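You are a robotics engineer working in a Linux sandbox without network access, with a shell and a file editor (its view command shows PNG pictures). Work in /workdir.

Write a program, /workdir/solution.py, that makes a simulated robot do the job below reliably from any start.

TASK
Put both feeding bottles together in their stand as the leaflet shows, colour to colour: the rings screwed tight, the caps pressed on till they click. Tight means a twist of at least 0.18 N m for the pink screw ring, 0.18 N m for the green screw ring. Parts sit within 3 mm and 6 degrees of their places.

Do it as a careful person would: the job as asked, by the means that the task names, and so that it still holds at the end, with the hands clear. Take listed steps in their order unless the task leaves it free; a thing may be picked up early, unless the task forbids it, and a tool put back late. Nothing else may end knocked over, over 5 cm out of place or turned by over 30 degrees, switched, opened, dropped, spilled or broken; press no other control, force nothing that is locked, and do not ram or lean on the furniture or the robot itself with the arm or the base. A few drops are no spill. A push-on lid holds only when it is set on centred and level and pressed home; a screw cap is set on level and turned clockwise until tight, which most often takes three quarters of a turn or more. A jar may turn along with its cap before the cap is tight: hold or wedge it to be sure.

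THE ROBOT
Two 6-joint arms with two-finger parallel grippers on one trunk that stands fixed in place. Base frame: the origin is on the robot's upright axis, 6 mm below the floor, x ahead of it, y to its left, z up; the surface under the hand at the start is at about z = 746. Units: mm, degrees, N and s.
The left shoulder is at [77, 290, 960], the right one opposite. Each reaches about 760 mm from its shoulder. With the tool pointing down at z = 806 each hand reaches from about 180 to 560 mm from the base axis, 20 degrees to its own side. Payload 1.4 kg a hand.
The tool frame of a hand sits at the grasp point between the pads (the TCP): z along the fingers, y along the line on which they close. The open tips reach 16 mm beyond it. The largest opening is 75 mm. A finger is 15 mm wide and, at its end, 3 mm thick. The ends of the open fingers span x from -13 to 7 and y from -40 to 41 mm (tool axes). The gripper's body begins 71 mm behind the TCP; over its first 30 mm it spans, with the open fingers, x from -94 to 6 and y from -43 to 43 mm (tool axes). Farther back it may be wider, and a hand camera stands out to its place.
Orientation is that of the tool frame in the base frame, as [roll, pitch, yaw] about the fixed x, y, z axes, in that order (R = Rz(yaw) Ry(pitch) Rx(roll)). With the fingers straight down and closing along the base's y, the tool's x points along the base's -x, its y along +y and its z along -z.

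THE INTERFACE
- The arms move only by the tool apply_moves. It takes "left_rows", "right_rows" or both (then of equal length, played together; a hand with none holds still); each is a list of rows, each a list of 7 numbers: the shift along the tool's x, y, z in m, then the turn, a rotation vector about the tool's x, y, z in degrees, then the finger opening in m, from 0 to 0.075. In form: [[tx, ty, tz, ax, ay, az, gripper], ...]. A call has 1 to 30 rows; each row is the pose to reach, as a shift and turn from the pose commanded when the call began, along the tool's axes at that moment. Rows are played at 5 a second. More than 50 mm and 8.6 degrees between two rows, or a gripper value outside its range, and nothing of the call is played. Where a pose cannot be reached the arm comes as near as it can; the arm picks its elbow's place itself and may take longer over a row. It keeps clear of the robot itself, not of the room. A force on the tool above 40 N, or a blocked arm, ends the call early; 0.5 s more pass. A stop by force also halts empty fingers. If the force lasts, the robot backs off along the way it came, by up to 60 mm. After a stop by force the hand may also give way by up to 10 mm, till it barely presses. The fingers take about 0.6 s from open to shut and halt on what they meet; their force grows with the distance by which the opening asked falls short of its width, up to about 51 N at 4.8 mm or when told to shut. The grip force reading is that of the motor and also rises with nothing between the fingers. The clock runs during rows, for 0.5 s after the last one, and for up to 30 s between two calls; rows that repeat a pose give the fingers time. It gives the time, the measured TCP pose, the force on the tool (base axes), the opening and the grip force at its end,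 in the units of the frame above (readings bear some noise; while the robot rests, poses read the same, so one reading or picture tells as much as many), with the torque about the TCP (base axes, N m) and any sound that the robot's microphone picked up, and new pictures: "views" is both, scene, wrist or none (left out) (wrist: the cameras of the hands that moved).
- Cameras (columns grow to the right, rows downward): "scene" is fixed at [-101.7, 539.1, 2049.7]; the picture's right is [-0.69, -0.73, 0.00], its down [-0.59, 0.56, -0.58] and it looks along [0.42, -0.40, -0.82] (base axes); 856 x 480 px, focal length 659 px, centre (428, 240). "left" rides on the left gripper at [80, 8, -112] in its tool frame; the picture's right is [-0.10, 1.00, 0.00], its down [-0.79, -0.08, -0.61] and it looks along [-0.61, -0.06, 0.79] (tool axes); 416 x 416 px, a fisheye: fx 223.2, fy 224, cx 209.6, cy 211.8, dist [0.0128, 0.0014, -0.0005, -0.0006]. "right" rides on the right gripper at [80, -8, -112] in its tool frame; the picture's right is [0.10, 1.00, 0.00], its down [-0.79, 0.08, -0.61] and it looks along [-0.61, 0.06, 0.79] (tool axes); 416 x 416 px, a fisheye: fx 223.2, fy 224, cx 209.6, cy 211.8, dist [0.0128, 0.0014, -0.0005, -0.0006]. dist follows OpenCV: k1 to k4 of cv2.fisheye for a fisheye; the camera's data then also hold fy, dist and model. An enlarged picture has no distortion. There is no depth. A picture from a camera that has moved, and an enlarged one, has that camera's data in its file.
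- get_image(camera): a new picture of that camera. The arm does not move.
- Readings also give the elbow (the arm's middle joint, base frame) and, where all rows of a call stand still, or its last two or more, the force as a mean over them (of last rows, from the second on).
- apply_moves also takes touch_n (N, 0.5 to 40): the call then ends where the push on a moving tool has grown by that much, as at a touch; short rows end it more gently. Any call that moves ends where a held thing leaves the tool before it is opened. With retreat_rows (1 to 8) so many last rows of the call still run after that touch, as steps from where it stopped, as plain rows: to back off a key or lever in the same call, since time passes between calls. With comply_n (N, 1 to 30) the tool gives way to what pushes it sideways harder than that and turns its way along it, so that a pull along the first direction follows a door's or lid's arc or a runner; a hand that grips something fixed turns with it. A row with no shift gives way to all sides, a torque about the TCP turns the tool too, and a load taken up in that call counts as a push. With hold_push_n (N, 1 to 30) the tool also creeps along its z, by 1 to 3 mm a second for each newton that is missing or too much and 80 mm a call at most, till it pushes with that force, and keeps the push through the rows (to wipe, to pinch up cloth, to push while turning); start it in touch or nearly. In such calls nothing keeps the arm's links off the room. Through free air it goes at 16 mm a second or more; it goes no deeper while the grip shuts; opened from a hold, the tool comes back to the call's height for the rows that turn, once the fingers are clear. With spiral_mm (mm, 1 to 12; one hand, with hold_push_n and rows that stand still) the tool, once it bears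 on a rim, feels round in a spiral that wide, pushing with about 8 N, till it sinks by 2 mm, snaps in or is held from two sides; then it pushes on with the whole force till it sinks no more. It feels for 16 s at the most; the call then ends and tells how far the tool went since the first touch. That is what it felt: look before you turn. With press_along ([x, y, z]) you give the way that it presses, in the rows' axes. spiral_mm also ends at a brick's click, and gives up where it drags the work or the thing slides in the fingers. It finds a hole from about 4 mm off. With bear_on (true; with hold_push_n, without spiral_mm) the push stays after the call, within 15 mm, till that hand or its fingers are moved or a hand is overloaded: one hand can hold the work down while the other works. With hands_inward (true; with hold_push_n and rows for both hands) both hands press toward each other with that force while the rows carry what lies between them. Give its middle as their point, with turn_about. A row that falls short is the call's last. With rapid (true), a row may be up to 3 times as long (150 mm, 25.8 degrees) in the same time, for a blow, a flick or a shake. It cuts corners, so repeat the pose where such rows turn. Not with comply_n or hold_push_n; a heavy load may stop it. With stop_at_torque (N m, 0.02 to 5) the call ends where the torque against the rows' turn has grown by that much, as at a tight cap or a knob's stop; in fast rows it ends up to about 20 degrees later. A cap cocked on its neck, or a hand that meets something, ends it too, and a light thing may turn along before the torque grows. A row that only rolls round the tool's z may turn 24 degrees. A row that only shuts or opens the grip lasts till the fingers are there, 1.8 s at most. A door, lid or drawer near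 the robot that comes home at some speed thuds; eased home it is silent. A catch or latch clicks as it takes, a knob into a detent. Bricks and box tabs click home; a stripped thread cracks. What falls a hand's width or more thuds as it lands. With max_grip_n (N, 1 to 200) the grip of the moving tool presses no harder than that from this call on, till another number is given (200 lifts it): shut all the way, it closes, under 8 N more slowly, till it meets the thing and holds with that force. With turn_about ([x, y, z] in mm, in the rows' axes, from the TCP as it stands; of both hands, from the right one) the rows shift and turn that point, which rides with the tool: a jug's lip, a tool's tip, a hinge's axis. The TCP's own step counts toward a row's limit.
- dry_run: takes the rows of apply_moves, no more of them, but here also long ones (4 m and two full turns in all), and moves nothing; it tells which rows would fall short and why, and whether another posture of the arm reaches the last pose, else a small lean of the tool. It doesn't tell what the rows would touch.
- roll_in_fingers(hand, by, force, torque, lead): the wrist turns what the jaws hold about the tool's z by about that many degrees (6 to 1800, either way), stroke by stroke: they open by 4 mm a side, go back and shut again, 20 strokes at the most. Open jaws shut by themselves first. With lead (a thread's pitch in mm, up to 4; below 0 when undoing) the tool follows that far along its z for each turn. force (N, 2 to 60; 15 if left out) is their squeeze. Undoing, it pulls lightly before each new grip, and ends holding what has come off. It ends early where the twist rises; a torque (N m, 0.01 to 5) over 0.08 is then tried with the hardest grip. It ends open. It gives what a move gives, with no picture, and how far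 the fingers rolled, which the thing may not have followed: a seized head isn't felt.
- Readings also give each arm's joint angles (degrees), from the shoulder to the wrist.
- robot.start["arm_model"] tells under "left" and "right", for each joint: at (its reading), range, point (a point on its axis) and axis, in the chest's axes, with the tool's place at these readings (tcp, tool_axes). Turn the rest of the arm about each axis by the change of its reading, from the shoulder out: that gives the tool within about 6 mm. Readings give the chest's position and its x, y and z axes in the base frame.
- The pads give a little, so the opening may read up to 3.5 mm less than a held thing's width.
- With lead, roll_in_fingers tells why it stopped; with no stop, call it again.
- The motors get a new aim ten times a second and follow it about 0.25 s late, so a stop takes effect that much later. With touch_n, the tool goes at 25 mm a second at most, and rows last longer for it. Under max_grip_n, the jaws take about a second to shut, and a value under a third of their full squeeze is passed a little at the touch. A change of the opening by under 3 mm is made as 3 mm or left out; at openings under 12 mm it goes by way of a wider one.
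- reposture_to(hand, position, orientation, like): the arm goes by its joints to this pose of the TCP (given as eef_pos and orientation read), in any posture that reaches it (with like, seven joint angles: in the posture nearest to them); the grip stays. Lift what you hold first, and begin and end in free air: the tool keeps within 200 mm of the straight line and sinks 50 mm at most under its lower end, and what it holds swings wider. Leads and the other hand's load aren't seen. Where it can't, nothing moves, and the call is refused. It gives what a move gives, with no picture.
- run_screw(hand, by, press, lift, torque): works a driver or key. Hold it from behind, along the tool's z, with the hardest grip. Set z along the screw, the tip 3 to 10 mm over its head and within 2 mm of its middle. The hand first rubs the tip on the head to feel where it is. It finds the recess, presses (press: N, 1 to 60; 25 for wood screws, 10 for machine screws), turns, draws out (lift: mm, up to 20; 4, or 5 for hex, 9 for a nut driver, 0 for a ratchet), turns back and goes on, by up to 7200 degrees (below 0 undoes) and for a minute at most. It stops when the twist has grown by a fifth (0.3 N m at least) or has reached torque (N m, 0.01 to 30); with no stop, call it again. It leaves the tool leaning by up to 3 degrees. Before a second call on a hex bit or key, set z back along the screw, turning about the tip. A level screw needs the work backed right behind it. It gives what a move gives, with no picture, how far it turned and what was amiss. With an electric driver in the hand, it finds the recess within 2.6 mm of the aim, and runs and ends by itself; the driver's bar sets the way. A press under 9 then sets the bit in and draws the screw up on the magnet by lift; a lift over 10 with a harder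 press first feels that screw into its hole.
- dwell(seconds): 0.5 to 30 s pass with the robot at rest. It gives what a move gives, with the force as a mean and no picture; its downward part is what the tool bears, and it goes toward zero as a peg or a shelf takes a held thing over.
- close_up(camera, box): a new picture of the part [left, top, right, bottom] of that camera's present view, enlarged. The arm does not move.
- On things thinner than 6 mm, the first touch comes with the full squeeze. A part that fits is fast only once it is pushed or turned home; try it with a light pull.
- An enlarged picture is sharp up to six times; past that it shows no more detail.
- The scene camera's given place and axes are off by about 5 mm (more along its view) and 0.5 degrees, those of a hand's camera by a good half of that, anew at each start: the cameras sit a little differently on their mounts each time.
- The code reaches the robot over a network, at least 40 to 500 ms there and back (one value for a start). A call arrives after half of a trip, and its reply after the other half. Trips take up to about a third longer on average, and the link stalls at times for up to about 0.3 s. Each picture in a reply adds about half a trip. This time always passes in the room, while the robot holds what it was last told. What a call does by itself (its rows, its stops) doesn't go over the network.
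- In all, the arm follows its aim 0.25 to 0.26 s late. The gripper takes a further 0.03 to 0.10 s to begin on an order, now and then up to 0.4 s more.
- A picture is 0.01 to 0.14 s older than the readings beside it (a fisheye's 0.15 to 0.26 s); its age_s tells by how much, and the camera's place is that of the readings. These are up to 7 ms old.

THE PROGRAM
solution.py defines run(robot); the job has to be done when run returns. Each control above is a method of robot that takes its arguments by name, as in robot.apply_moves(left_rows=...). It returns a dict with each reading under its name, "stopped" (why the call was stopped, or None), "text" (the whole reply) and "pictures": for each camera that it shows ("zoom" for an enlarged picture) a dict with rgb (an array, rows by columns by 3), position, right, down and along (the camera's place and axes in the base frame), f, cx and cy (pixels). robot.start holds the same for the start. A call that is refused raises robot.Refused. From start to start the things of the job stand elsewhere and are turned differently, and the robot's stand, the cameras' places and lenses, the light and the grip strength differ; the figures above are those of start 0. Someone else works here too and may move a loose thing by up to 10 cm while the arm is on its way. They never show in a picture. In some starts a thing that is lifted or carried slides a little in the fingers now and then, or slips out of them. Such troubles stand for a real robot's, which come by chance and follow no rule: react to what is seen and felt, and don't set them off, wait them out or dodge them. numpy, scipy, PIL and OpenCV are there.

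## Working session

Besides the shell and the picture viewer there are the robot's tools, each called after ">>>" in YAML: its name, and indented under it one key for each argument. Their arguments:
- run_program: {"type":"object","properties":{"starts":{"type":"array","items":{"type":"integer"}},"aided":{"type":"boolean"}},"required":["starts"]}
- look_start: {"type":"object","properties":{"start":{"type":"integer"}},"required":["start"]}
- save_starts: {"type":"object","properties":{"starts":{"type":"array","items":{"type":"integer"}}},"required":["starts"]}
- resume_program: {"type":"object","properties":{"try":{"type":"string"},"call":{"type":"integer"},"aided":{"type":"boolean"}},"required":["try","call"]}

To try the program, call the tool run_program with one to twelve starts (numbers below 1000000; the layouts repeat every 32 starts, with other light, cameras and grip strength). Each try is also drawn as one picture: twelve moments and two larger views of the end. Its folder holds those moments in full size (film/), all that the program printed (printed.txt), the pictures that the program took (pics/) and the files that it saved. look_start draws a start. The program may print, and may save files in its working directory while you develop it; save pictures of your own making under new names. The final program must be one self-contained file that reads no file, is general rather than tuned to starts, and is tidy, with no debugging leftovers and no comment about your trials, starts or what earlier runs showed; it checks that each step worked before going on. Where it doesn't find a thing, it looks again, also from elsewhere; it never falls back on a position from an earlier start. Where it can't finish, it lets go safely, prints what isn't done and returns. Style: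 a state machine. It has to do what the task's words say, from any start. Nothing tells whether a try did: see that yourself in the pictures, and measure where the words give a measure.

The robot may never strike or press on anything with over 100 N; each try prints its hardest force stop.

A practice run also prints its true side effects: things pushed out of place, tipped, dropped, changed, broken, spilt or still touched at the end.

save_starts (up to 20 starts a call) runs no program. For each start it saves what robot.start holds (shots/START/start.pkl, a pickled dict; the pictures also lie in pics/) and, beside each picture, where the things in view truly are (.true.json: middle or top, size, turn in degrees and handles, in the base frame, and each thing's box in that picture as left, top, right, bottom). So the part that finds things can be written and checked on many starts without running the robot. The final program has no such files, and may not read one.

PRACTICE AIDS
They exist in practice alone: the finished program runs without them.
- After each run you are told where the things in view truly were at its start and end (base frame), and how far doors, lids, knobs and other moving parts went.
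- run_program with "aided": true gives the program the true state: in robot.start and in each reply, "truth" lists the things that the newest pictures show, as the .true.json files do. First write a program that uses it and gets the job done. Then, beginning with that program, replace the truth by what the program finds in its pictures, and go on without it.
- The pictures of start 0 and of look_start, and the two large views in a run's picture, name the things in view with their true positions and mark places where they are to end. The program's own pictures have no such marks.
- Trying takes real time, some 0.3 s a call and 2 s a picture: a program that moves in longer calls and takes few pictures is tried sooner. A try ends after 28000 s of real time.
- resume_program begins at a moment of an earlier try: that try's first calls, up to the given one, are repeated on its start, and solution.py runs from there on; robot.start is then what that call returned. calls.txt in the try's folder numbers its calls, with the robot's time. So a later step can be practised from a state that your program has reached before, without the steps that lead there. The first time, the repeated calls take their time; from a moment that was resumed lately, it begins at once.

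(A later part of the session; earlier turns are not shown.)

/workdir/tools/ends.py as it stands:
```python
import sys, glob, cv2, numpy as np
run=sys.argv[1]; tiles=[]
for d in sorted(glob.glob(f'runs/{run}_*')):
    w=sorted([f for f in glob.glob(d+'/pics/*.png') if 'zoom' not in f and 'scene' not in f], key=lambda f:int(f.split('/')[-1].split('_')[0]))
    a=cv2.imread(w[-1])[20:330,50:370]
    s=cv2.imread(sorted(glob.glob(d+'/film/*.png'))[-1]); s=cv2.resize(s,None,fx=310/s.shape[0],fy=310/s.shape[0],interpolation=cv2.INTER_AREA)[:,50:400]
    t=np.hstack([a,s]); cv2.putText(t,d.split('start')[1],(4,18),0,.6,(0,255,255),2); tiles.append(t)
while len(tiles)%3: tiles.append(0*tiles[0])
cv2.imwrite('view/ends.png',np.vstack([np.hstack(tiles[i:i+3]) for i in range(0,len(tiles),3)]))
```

>>> run_program:
  starts: [1040,1041,1042,1043,1044,1045,1046,1047,1048,1049,1050,1053]

```text
start 1040: the program ran to its end; ended at 996 s after 501 calls; force stops 0; side effects: none; picture: runs/056_start1040/film.png
truly, at the start (base frame, mm): beech bottle stand middle [405.0, 27.0, 758.0], turned -134.0 degrees; pink feeding bottle middle [440.0, -265.0, 803.0], turned 43.0 degrees; blue vent tube middle [452.0, 416.0, 752.0], turned -16.0 degrees; amber teat middle [525.0, -361.0, 760.0], turned -15.0 degrees; green feeding bottle middle [461.0, 229.0, 803.0], turned -179.0 degrees; blue vent tube middle [594.0, -89.0, 752.0], turned -80.0 degrees; amber teat middle [431.0, 300.0, 760.0], turned 81.0 degrees; pink screw ring middle [646.0, 198.0, 752.0], turned -176.0 degrees; pink teat cap middle [321.0, -280.0, 765.0], turned -162.0 degrees; green screw ring middle [318.0, -159.0, 752.0], turned -50.0 degrees; green teat cap middle [555.0, -214.0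, 765.0], turned -146.0 degrees; white draining block middle [581.0, 289.0, 758.0], turned -95.0 degrees
truly, at the end (base frame, mm): beech bottle stand middle [403.0, 29.0, 758.0], turned -134.0 degrees; pink feeding bottle middle [438.0, 66.0, 811.0], turned -161.0 degrees; blue vent tube middle [438.0, 67.0, 832.0], turned 164.0 degrees; green feeding bottle middle [366.0, -9.0, 811.0], turned -58.0 degrees; blue vent tube middle [366.0, -10.0, 832.0], turned -8.0 degrees; amber teat middle [438.0, 67.0, 900.0], turned -43.0 degrees; pink screw ring middle [438.0, 66.0, 874.0], turned -176.0 degrees; pink teat cap middle [438.0, 66.0, 903.0], turned -166.0 degrees; green screw ring middle [366.0, -9.0, 874.0], turned -47.0 degrees; green teat cap middle [366.0, -9.0, 903.0], turned -110.0 degrees
Both bottles are put together in their stand.

start 1041: the program ran to its end; ended at 1013 s after 575 calls; force stops 0; side effects: none; picture: runs/056_start1041/film.png
truly, at the start (base frame, mm): beech bottle stand middle [514.0, 10.0, 761.0], turned 15.0 degrees; pink feeding bottle middle [505.0, -129.0, 806.0], turned -162.0 degrees; blue vent tube middle [543.0, 326.0, 755.0], turned 56.0 degrees; amber teat middle [712.0, -351.0, 763.0], turned 144.0 degrees; green feeding bottle middle [489.0, 118.0, 806.0], turned 158.0 degrees; blue vent tube middle [338.0, 147.0, 755.0], turned 99.0 degrees; amber teat middle [271.0, 49.0, 763.0], turned -49.0 degrees; pink screw ring middle [374.0, 242.0, 754.0], turned -38.0 degrees; pink teat cap middle [483.0, -379.0, 768.0], turned -30.0 degrees; green screw ring middle [365.0, -21.0, 754.0], turned 14.0 degrees; green teat cap middle [631.0, -207.0, 768.0], turned -85.0 degrees; white draining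 block middle [455.0, 302.0, 761.0], turned -75.0 degrees
truly, at the end (base frame, mm): beech bottle stand middle [511.0, 10.0, 761.0], turned 14.0 degrees; pink feeding bottle middle [461.0, -2.0, 814.0], turned 134.0 degrees; blue vent tube middle [462.0, -2.0, 835.0], turned 30.0 degrees; green feeding bottle middle [561.0, 23.0, 814.0], turned 55.0 degrees; blue vent tube middle [561.0, 22.0, 835.0], turned -97.0 degrees; pink screw ring middle [461.0, -2.0, 876.0], turned 12.0 degrees; pink teat cap middle [461.0, -2.0, 906.0], turned 64.0 degrees; green screw ring middle [561.0, 23.0, 876.0], turned 9.0 degrees; green teat cap middle [561.0, 23.0, 906.0], turned -51.0 degrees; white draining block middle [455.0, 302.0, 761.0], turned -75.0 degrees
Both bottles are put together in their stand.

start 1042: the program ran to its end; ended at 1173 s after 622 calls; force stops 0; side effects: none; picture: runs/056_start1042/film.png
truly, at the start (base frame, mm): beech bottle stand middle [524.0, 95.0, 761.0], turned 44.0 degrees; pink feeding bottle middle [613.0, -185.0, 806.0], turned 34.0 degrees; blue vent tube middle [378.0, 377.0, 755.0], turned 8.0 degrees; amber teat middle [456.0, -78.0, 763.0], turned 102.0 degrees; green feeding bottle middle [546.0, 254.0, 806.0], turned -92.0 degrees; blue vent tube middle [479.0, 451.0, 755.0], turned 113.0 degrees; amber teat middle [351.0, 135.0, 763.0], turned -31.0 degrees; pink screw ring middle [515.0, 337.0, 754.0], turned 37.0 degrees; pink teat cap middle [487.0, -197.0, 768.0], turned -106.0 degrees; green screw ring middle [508.0, -278.0, 754.0], turned 147.0 degrees; green teat cap middle [639.0, -69.0, 768.0], turned 85.0 degrees; white draining block middle [604.0, 381.0, 761.0], turned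 -89.0 degrees
truly, at the end (base frame, mm): beech bottle stand middle [523.0, 96.0, 761.0], turned 43.0 degrees; pink feeding bottle middle [486.0, 61.0, 814.0], turned -36.0 degrees; blue vent tube middle [560.0, 132.0, 835.0], turned -21.0 degrees; green feeding bottle middle [561.0, 132.0, 814.0], turned -154.0 degrees; pink screw ring middle [486.0, 61.0, 876.0], turned 92.0 degrees; pink teat cap middle [486.0, 61.0, 906.0], turned -22.0 degrees; green screw ring middle [561.0, 132.0, 876.0], turned -177.0 degrees; green teat cap middle [561.0, 132.0, 906.0], turned 154.0 degrees; white draining block middle [604.0, 381.0, 761.0], turned -89.0 degrees
check: the amber teat does not sit in its place
carry: the amber teat or its place has shifted
carry: the amber teat or its place has shifted
Both bottles are put together in their stand.

start 1043: the program ran to its end; ended at 1092 s after 569 calls; force stops 0; side effects: none; picture: runs/056_start1043/film.png
truly, at the start (base frame, mm): beech bottle stand middle [548.0, -111.0, 767.0], turned 114.0 degrees; pink feeding bottle middle [629.0, 123.0, 812.0], turned -160.0 degrees; blue vent tube middle [639.0, 332.0, 761.0], turned -99.0 degrees; amber teat middle [519.0, -319.0, 769.0], turned 129.0 degrees; green feeding bottle middle [439.0, 39.0, 812.0], turned 8.0 degrees; blue vent tube middle [427.0, 196.0, 761.0], turned 177.0 degrees; amber teat middle [343.0, 148.0, 769.0], turned 96.0 degrees; pink screw ring middle [406.0, 333.0, 760.0], turned 121.0 degrees; pink teat cap middle [532.0, -426.0, 774.0], turned 72.0 degrees; green screw ring middle [407.0, -326.0, 760.0], turned -179.0 degrees; green teat cap middle [664.0, -326.0, 774.0], turned -120.0 degrees; white draining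 block middle [510.0, 309.0, 767.0], turned -82.0 degrees
truly, at the end (base frame, mm): beech bottle stand middle [547.0, -111.0, 767.0], turned 113.0 degrees; pink feeding bottle middle [568.0, -158.0, 820.0], turned 91.0 degrees; blue vent tube middle [568.0, -159.0, 841.0], turned -64.0 degrees; green feeding bottle middle [528.0, -64.0, 820.0], turned -160.0 degrees; blue vent tube middle [527.0, -63.0, 841.0], turned -69.0 degrees; pink screw ring middle [568.0, -158.0, 882.0], turned 124.0 degrees; pink teat cap middle [568.0, -158.0, 912.0], turned 75.0 degrees; green screw ring middle [528.0, -64.0, 882.0], turned 177.0 degrees; green teat cap middle [528.0, -64.0, 912.0], turned -107.0 degrees; white draining block middle [510.0, 309.0, 767.0], turned -82.0 degrees
Both bottles are put together in their stand.

start 1044: the program ran to its end; ended at 1112 s after 536 calls; force stops 0; side effects: none; picture: runs/056_start1044/film.png
truly, at the start (base frame, mm): beech bottle stand middle [433.0, -161.0, 753.0], turned -15.0 degrees; pink feeding bottle middle [513.0, -490.0, 798.0], turned -156.0 degrees; blue vent tube middle [523.0, 5.0, 748.0], turned 53.0 degrees; amber teat middle [631.0, -194.0, 755.0], turned 13.0 degrees; green feeding bottle middle [449.0, 222.0, 798.0], turned 125.0 degrees; blue vent tube middle [692.0, 267.0, 748.0], turned 57.0 degrees; amber teat middle [403.0, 147.0, 755.0], turned -4.0 degrees; pink screw ring middle [489.0, 93.0, 747.0], turned 43.0 degrees; pink teat cap middle [548.0, -306.0, 760.0], turned -144.0 degrees; green screw ring middle [353.0, -290.0, 747.0], turned -147.0 degrees; green teat cap middle [611.0, -107.0, 760.0], turned -75.0 degrees
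truly, at the end (base frame, mm): beech bottle stand middle [432.0, -162.0, 753.0], turned -14.0 degrees; pink feeding bottle middle [381.0, -150.0, 806.0], turned 65.0 degrees; blue vent tube middle [382.0, -149.0, 827.0], turned -89.0 degrees; amber teat middle [382.0, -149.0, 895.0], turned -123.0 degrees; green feeding bottle middle [482.0, -174.0, 806.0], turned -21.0 degrees; blue vent tube middle [483.0, -174.0, 827.0], turned 18.0 degrees; amber teat middle [483.0, -175.0, 895.0], turned 169.0 degrees; pink screw ring middle [381.0, -150.0, 869.0], turned 119.0 degrees; pink teat cap middle [381.0, -150.0, 899.0], turned -108.0 degrees; green screw ring middle [482.0, -174.0, 869.0], turned 180.0 degrees; green teat cap middle [482.0, -174.0, 899.0], turned -40.0 degrees
Both bottles are put together in their stand.

start 1045: the program ran to its end; ended at 1131 s after 554 calls; force stops 0; side effects: none; picture: runs/056_start1045/film.png
truly, at the start (base frame, mm): beech bottle stand middle [413.0, -73.0, 759.0], turned -81.0 degrees; pink feeding bottle middle [322.0, -228.0, 804.0], turned -79.0 degrees; blue vent tube middle [549.0, 271.0, 753.0], turned 53.0 degrees; amber teat middle [223.0, -76.0, 761.0], turned -90.0 degrees; green feeding bottle middle [539.0, -147.0, 804.0], turned 23.0 degrees; blue vent tube middle [436.0, 135.0, 753.0], turned 16.0 degrees; amber teat middle [393.0, 399.0, 761.0], turned 153.0 degrees; pink screw ring middle [310.0, 136.0, 753.0], turned 134.0 degrees; pink teat cap middle [542.0, -236.0, 766.0], turned -72.0 degrees; green screw ring middle [279.0, -35.0, 753.0], turned 105.0 degrees; green teat cap middle [638.0, -292.0, 766.0], turned -84.0 degrees; white draining block middle [392.0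, 243.0, 759.0], turned -75.0 degrees; leaflet middle [704.0, -1.0, 874.0], turned -79.0 degrees
truly, at the end (base frame, mm): beech bottle stand middle [411.0, -73.0, 759.0], turned -81.0 degrees; pink feeding bottle middle [402.0, -22.0, 812.0], turned -84.0 degrees; blue vent tube middle [403.0, -21.0, 833.0], turned -77.0 degrees; green feeding bottle middle [419.0, -125.0, 812.0], turned -105.0 degrees; blue vent tube middle [420.0, -124.0, 833.0], turned 4.0 degrees; amber teat middle [403.0, -21.0, 901.0], turned 89.0 degrees; pink screw ring middle [402.0, -22.0, 875.0], turned -105.0 degrees; pink teat cap middle [402.0, -22.0, 904.0], turned -34.0 degrees; green screw ring middle [419.0, -125.0, 875.0], turned 62.0 degrees; green teat cap middle [419.0, -125.0, 904.0], turned -47.0 degrees; white draining block middle [392.0, 243.0, 759.0], turned -75.0 degrees; clear dome cover middle [201.0, 834.0, 790.0], turned -75.0 degrees
Both bottles are put together in their stand.

start 1046: the program ran to its end; ended at 1199 s after 667 calls; force stops 0; side effects: none; picture: runs/056_start1046/film.png
truly, at the start (base frame, mm): beech bottle stand middle [507.0, -104.0, 755.0], turned -19.0 degrees; pink feeding bottle middle [645.0, -319.0, 800.0], turned -110.0 degrees; blue vent tube middle [456.0, 166.0, 749.0], turned -136.0 degrees; amber teat middle [747.0, -340.0, 757.0], turned -127.0 degrees; green feeding bottle middle [466.0, 287.0, 800.0], turned 29.0 degrees; blue vent tube middle [708.0, 202.0, 749.0], turned 85.0 degrees; amber teat middle [422.0, 51.0, 757.0], turned -27.0 degrees; pink screw ring middle [508.0, 59.0, 749.0], turned -145.0 degrees; pink teat cap middle [543.0, -313.0, 762.0], turned 79.0 degrees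; green screw ring middle [343.0, -423.0, 749.0], turned -150.0 degrees; green teat cap middle [668.0, 11.0, 762.0], turned 119.0 degrees; white draining block middle [611.0, 241.0, 755.0], turned -96.0 degrees
truly, at the end (base frame, mm): beech bottle stand middle [506.0, -104.0, 755.0], turned -19.0 degrees; pink feeding bottle middle [457.0, -87.0, 808.0], turned -172.0 degrees; blue vent tube middle [458.0, -86.0, 829.0], turned -19.0 degrees; green feeding bottle middle [555.0, -120.0, 808.0], turned -42.0 degrees; blue vent tube middle [555.0, -120.0, 829.0], turned -77.0 degrees; pink screw ring middle [457.0, -87.0, 870.0], turned -69.0 degrees; pink teat cap middle [457.0, -87.0, 900.0], turned 111.0 degrees; green screw ring middle [555.0, -120.0, 870.0], turned 53.0 degrees; green teat cap middle [555.0, -120.0, 900.0], turned 100.0 degrees
Both bottles are put together in their stand.

start 1047: the program ran to its end; ended at 1178 s after 629 calls; force stops 0; side effects: none; picture: runs/056_start1047/film.png
truly, at the start (base frame, mm): beech bottle stand middle [516.0, -56.0, 761.0], turned 8.0 degrees; pink feeding bottle middle [498.0, -311.0, 806.0], turned 163.0 degrees; blue vent tube middle [331.0, 12.0, 755.0], turned -122.0 degrees; amber teat middle [495.0, -398.0, 763.0], turned -164.0 degrees; green feeding bottle middle [628.0, -184.0, 806.0], turned 171.0 degrees; blue vent tube middle [339.0, 160.0, 755.0], turned 162.0 degrees; amber teat middle [571.0, 161.0, 763.0], turned 54.0 degrees; pink screw ring middle [370.0, -88.0, 754.0], turned -167.0 degrees; pink teat cap middle [405.0, -240.0, 768.0], turned 49.0 degrees; green screw ring middle [312.0, -253.0, 754.0], turned -93.0 degrees; green teat cap middle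 [483.0, -206.0, 768.0], turned -81.0 degrees; white draining block middle [435.0, 234.0, 761.0], turned -77.0 degrees
truly, at the end (base frame, mm): beech bottle stand middle [515.0, -57.0, 761.0], turned 7.0 degrees; pink feeding bottle middle [462.0, -64.0, 814.0], turned 51.0 degrees; blue vent tube middle [566.0, -50.0, 835.0], turned 102.0 degrees; amber teat middle [462.0, -65.0, 903.0], turned 59.0 degrees; green feeding bottle middle [567.0, -51.0, 814.0], turned 122.0 degrees; blue vent tube middle [463.0, -64.0, 835.0], turned -107.0 degrees; amber teat middle [566.0, -50.0, 903.0], turned -10.0 degrees; pink screw ring middle [462.0, -64.0, 876.0], turned -95.0 degrees; pink teat cap middle [462.0, -64.0, 906.0], turned 16.0 degrees; green screw ring middle [567.0, -51.0, 876.0], turned 72.0 degrees; green teat cap middle [567.0, -51.0, 906.0], turned -113.0 degrees; clear dome cover middle [257.0, 828.0, 792.0], turned -77.0 degrees; white draining block middle [435.0, 234.0, 761.0], turned -77.0 degrees
Both bottles are put together in their stand.

start 1048: the program ran to its end; ended at 966 s after 535 calls; force stops 0; side effects: none; picture: runs/056_start1048/film.png
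truly, at the start (base frame, mm): beech bottle stand middle [461.0, -201.0, 767.0], turned -22.0 degrees; pink feeding bottle middle [430.0, -428.0, 812.0], turned 112.0 degrees; blue vent tube middle [463.0, 27.0, 761.0], turned -69.0 degrees; amber teat middle [297.0, -224.0, 769.0], turned -90.0 degrees; green feeding bottle middle [376.0, -72.0, 812.0], turned 71.0 degrees; blue vent tube middle [560.0, -33.0, 761.0], turned -37.0 degrees; amber teat middle [503.0, 304.0, 769.0], turned 131.0 degrees; pink screw ring middle [727.0, 202.0, 760.0], turned 168.0 degrees; pink teat cap middle [657.0, -482.0, 774.0], turned -36.0 degrees; green screw ring middle [521.0, -334.0, 760.0], turned 46.0 degrees; green teat cap middle [283.0, -379.0, 774.0], turned -71.0 degrees; white draining block middle [617.0, 203.0, 767.0], turned -101.0 degrees
truly, at the end (base frame, mm): beech bottle stand middle [460.0, -202.0, 767.0], turned -23.0 degrees; pink feeding bottle middle [412.0, -182.0, 820.0], turned -7.0 degrees; blue vent tube middle [412.0, -182.0, 841.0], turned -167.0 degrees; amber teat middle [412.0, -182.0, 909.0], turned 38.0 degrees; green feeding bottle middle [508.0, -222.0, 820.0], turned -96.0 degrees; blue vent tube middle [508.0, -222.0, 841.0], turned 95.0 degrees; amber teat middle [508.0, -222.0, 909.0], turned -16.0 degrees; pink screw ring middle [412.0, -182.0, 882.0], turned 150.0 degrees; pink teat cap middle [412.0, -182.0, 912.0], turned -40.0 degrees; green screw ring middle [508.0, -222.0, 882.0], turned 53.0 degrees; green teat cap middle [508.0, -222.0, 912.0], turned 32.0 degrees
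Both bottles are put together in their stand.

start 1049: the program ran to its end; ended at 616 s after 334 calls; force stops 0; side effects: none; picture: runs/056_start1049/film.png
truly, at the start (base frame, mm): beech bottle stand middle [471.0, -109.0, 760.0], turned -157.0 degrees; pink feeding bottle middle [628.0, -297.0, 805.0], turned -99.0 degrees; blue vent tube middle [700.0, 116.0, 755.0], turned -41.0 degrees; amber teat middle [410.0, -453.0, 762.0], turned 52.0 degrees; green feeding bottle middle [388.0, 39.0, 805.0], turned 7.0 degrees; blue vent tube middle [505.0, 203.0, 755.0], turned -86.0 degrees; amber teat middle [535.0, 109.0, 762.0], turned 37.0 degrees; pink screw ring middle [709.0, 325.0, 754.0], turned -3.0 degrees; pink teat cap middle [665.0, -103.0, 767.0], turned 136.0 degrees; green screw ring middle [597.0, -435.0, 754.0], turned 98.0 degrees; green teat cap middle [491.0, -303.0, 767.0], turned 46.0 degrees
truly, at the end (base frame, mm): beech bottle stand middle [471.0, -109.0, 760.0], turned -157.0 degrees; pink feeding bottle middle [519.0, -88.0, 813.0], turned -37.0 degrees; blue vent tube middle [519.0, -88.0, 834.0], turned -136.0 degrees; amber teat middle [422.0, -129.0, 902.0], turned 55.0 degrees; green feeding bottle middle [422.0, -129.0, 813.0], turned -21.0 degrees; blue vent tube middle [422.0, -129.0, 834.0], turned 31.0 degrees; amber teat middle [571.0, -43.0, 753.0], turned -147.0 degrees; pink screw ring middle [709.0, 325.0, 754.0], turned -3.0 degrees; pink teat cap middle [665.0, -103.0, 767.0], turned 136.0 degrees; green screw ring middle [597.0, -435.0, 754.0], turned 98.0 degrees; green teat cap middle [491.0, -303.0, 767.0], turned 46.0 degrees
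check: the amber teat does not sit in its place
check: the amber teat does not sit in its place
choose: no way was found to handle a teat
choose: no way was found to handle a teat
choose: no way was found to handle a teat
choose: no way was found to handle a teat
choose: no way was found to handle a teat
choose: no way was found to handle a teat
choose: no way was found to handle a teat
choose: no way was found to handle a teat
choose: no way was found to handle a teat
choose: no way was found to handle a teat
choose: no way was found to handle a teat
Not done: the teat step of the pink bottle, the ring step of the pink bottle, the ring step of the green bottle, the cap step of the pink bottle, the cap step of the green bottle

start 1050: the program ran to its end; ended at 1056 s after 511 calls; force stops 0; side effects: none; picture: runs/056_start1050/film.png
truly, at the start (base frame, mm): beech bottle stand middle [359.0, 111.0, 756.0], turned 78.0 degrees; pink feeding bottle middle [348.0, -195.0, 801.0], turned 23.0 degrees; blue vent tube middle [469.0, -242.0, 750.0], turned -63.0 degrees; amber teat middle [272.0, -289.0, 758.0], turned -157.0 degrees; green feeding bottle middle [346.0, -99.0, 801.0], turned 112.0 degrees; blue vent tube middle [643.0, -12.0, 750.0], turned 165.0 degrees; amber teat middle [203.0, -242.0, 758.0], turned 16.0 degrees; pink screw ring middle [261.0, -66.0, 750.0], turned -86.0 degrees; pink teat cap middle [333.0, -578.0, 763.0], turned 3.0 degrees; green screw ring middle [445.0, -478.0, 750.0], turned -152.0 degrees; green teat cap middle [257.0, -370.0, 763.0], turned -139.0 degrees; white draining block middle [523.0, 115.0, 756.0], turned -99.0 degrees
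truly, at the end (base frame, mm): beech bottle stand middle [359.0, 111.0, 756.0], turned 76.0 degrees; pink feeding bottle middle [347.0, 60.0, 809.0], turned -104.0 degrees; blue vent tube middle [347.0, 60.0, 830.0], turned 120.0 degrees; green feeding bottle middle [371.0, 162.0, 809.0], turned 6.0 degrees; blue vent tube middle [371.0, 162.0, 830.0], turned 77.0 degrees; pink screw ring middle [347.0, 60.0, 871.0], turned 58.0 degrees; pink teat cap middle [347.0, 60.0, 901.0], turned 149.0 degrees; green screw ring middle [371.0, 162.0, 871.0], turned 91.0 degrees; green teat cap middle [371.0, 162.0, 901.0], turned -10.0 degrees
Both bottles are put together in their stand.

start 1053: the program ran to its end; ended at 1071 s after 529 calls; force stops 0; side effects: none; picture: runs/056_start1053/film.png
truly, at the start (base frame, mm): beech bottle stand middle [461.0, 22.0, 763.0], turned -81.0 degrees; pink feeding bottle middle [535.0, -139.0, 808.0], turned -118.0 degrees; blue vent tube middle [342.0, 338.0, 757.0], turned 164.0 degrees; amber teat middle [375.0, -86.0, 765.0], turned -81.0 degrees; green feeding bottle middle [553.0, 95.0, 808.0], turned -126.0 degrees; blue vent tube middle [428.0, 532.0, 757.0], turned 129.0 degrees; amber teat middle [506.0, 282.0, 765.0], turned 81.0 degrees; pink screw ring middle [242.0, 336.0, 757.0], turned -32.0 degrees; pink teat cap middle [443.0, -150.0, 770.0], turned -9.0 degrees; green screw ring middle [347.0, 31.0, 757.0], turned -112.0 degrees; green teat cap middle [719.0, -203.0, 770.0], turned 1.0 degrees; white draining block middle [477.0, 409.0, 763.0], turned -79.0 degrees
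truly, at the end (base frame, mm): beech bottle stand middle [458.0, 23.0, 763.0], turned -82.0 degrees; pink feeding bottle middle [450.0, 75.0, 816.0], turned 57.0 degrees; blue vent tube middle [466.0, -30.0, 837.0], turned -35.0 degrees; green feeding bottle middle [465.0, -29.0, 816.0], turned 108.0 degrees; blue vent tube middle [450.0, 75.0, 837.0], turned -64.0 degrees; pink screw ring middle [450.0, 75.0, 879.0], turned -110.0 degrees; pink teat cap middle [450.0, 75.0, 908.0], turned -40.0 degrees; green screw ring middle [465.0, -29.0, 879.0], turned -13.0 degrees; green teat cap middle [465.0, -29.0, 908.0], turned 58.0 degrees; white draining block middle [477.0, 409.0, 763.0], turned -79.0 degrees
Both bottles are put together in their stand.
```

```bash
cd /workdir && export OMP_NUM_THREADS=1 OPENBLAS_NUM_THREADS=1 && python3 tools/ends.py 056 && ls runs | tail -14 && cat runs/056_start1049/printed.txt | head -60
```

```text
055_start1021
055_start1034
056_start1040
056_start1041
056_start1042
056_start1043
056_start1044
056_start1045
056_start1046
056_start1047
056_start1048
056_start1049
056_start1050
056_start1053
check: the amber teat does not sit in its place
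check: the amber teat does not sit in its place
choose: no way was found to handle a teat
choose: no way was found to handle a teat
choose: no way was found to handle a teat
choose: no way was found to handle a teat
choose: no way was found to handle a teat
choose: no way was found to handle a teat
choose: no way was found to handle a teat
choose: no way was found to handle a teat
choose: no way was found to handle a teat
choose: no way was found to handle a teat
choose: no way was found to handle a teat
Not done: the teat step of the pink bottle, the ring step of the pink bottle, the ring step of the green bottle, the cap step of the pink bottle, the cap step of the green bottle
```

View /workdir/view/ends.png

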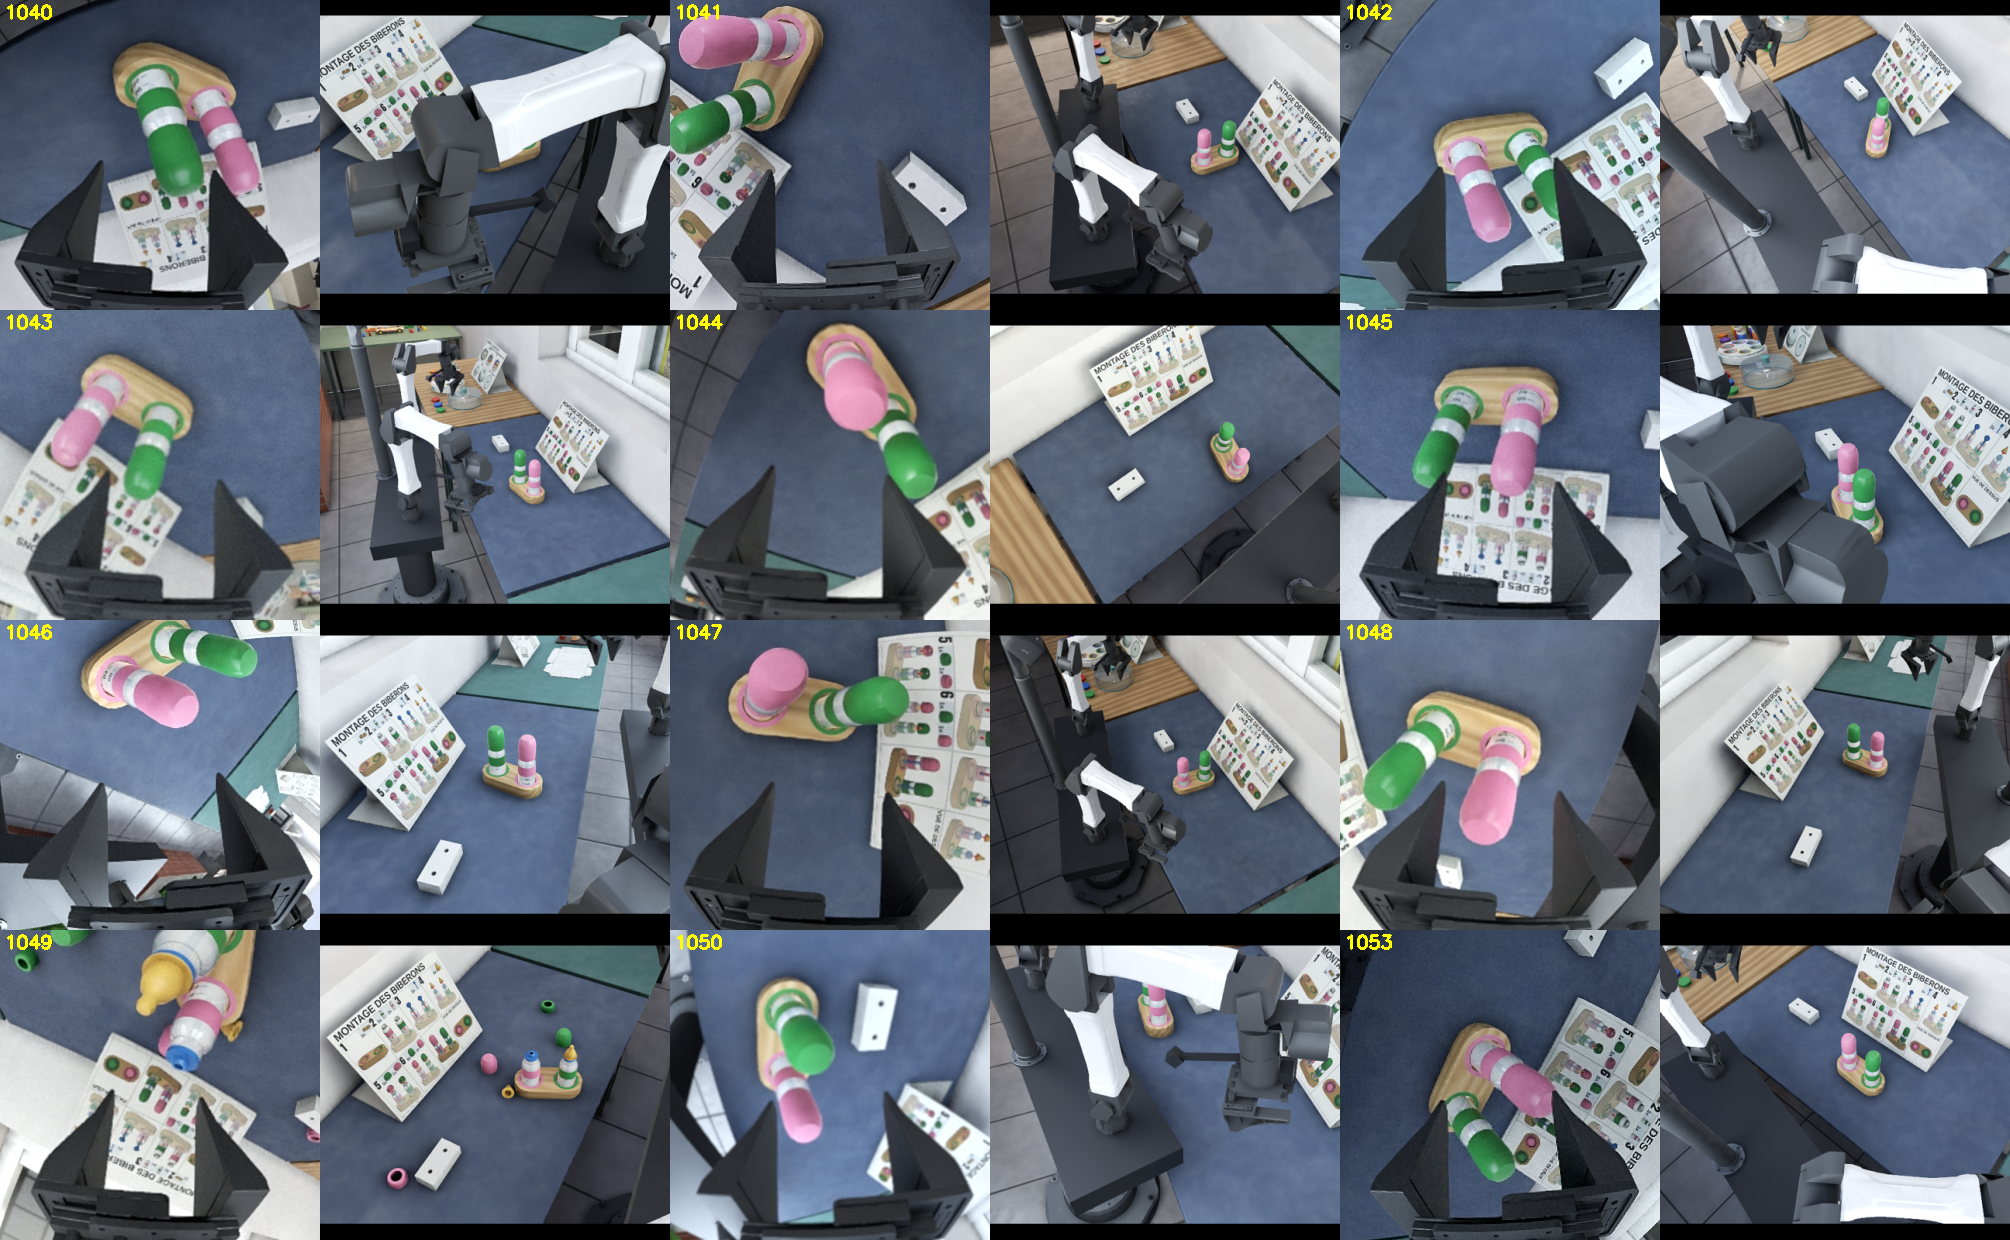

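```bash
cd /workdir && ls runs/056_start1049/pics | grep png | tr '\n' ' ' | cut -c1-3000; echo; cat tools/pics.py; cat tools/calls.py; wc -l runs/056_start1049/calls.txt
```

```text
000_left.png 000_right.png 000_scene.png 005_left.png 006_zoom.png 007_zoom.png 009_zoom.png 010_zoom.png 011_zoom.png 012_zoom.png 013_zoom.png 014_zoom.png 015_zoom.png 016_zoom.png 017_zoom.png 018_zoom.png 021_left.png 023_left.png 026_left.png 030_right.png 032_right.png 035_right.png 037_right.png 043_left.png 050_left.png 051_zoom.png 056_right.png 057_zoom.png 059_zoom.png 066_right.png 067_zoom.png 070_zoom.png 081_zoom.png 084_right.png 085_zoom.png 087_zoom.png 097_right.png 098_zoom.png 100_zoom.png 113_zoom.png 117_left.png 118_zoom.png 120_zoom.png 126_left.png 127_zoom.png 134_left.png 135_zoom.png 139_left.png 140_zoom.png 142_zoom.png 148_left.png 149_zoom.png 152_zoom.png 159_zoom.png 161_left.png 162_zoom.png 164_zoom.png 170_left.png 171_zoom.png 182_left.png 183_zoom.png 187_left.png 188_zoom.png 190_zoom.png 197_left.png 198_zoom.png 200_zoom.png 211_zoom.png 214_right.png 216_zoom.png 218_zoom.png 224_right.png 225_zoom.png 228_zoom.png 238_zoom.png 240_right.png 241_zoom.png 243_zoom.png 251_right.png 252_zoom.png 254_zoom.png 266_zoom.png 276_zoom.png 278_right.png 279_zoom.png 280_zoom.png 283_right.png 284_zoom.png 286_zoom.png 293_right.png 294_zoom.png 296_zoom.png 310_zoom.png 312_right.png 313_zoom.png 315_right.png 316_zoom.png 319_right.png 322_left.png 326_right.png 327_zoom.png 332_left.png 333_zoom.png 335_left.png 336_zoom.png 338_left.png 339_zoom.png 344_right.png 345_zoom.png 347_right.png 348_zoom.png 350_right.png 351_zoom.png 354_right.png 355_zoom.png 358_right.png 359_zoom.png 361_right.png 362_zoom.png 366_left.png 367_zoom.png 370_right.png 371_zoom.png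 372_zoom.png 

import sys, glob, cv2, numpy as np
d=glob.glob(f'runs/{sys.argv[1]}*')[0]; a,b=int(sys.argv[2]),int(sys.argv[3]); sz=int(sys.argv[4]) if len(sys.argv)>4 else 260
fs=[f for f in sorted(glob.glob(d+'/pics/*.png')) if a<=int(f.split('/')[-1].split('_')[0])<=b]
T=[]
for f in fs:
    t=cv2.resize(cv2.imread(f),(sz,sz),interpolation=cv2.INTER_AREA); cv2.putText(t,f.split('/')[-1][:-4],(4,16),0,.5,(0,255,255),1); T.append(t)
n=1900//sz
while len(T)%n: T.append(0*T[0])
cv2.imwrite('view/a.png',np.vstack([np.hstack(T[i:i+n]) for i in range(0,len(T),n)]))
import sys,glob,json
d=glob.glob(f'runs/{sys.argv[1]}*')[0]; a,b=int(sys.argv[2]),int(sys.argv[3])
pics=[f for f in sorted(glob.glob(d+'/pics/*.png')) if not f.split('/')[-1].startswith('000')]
it=iter(pics); t0=0; n=0; out=[]
for l in open(d+'/calls.txt'):
    k,t,_,c=l.split()[:4]; t=float(t)
    if c in('get_image','close_up'):
        f=next(it); n=int(f.split('/')[-1][:3]); s=f"\n[{k}] pic {n} {json.load(open(f[:-3]+'json'))['position']}"
    else: s=f'{t-t0:.1f}'
    t0=t
    if a<=n<=b: out.append(s)
print(' '.join(out))
334 runs/056_start1049/calls.txt
```

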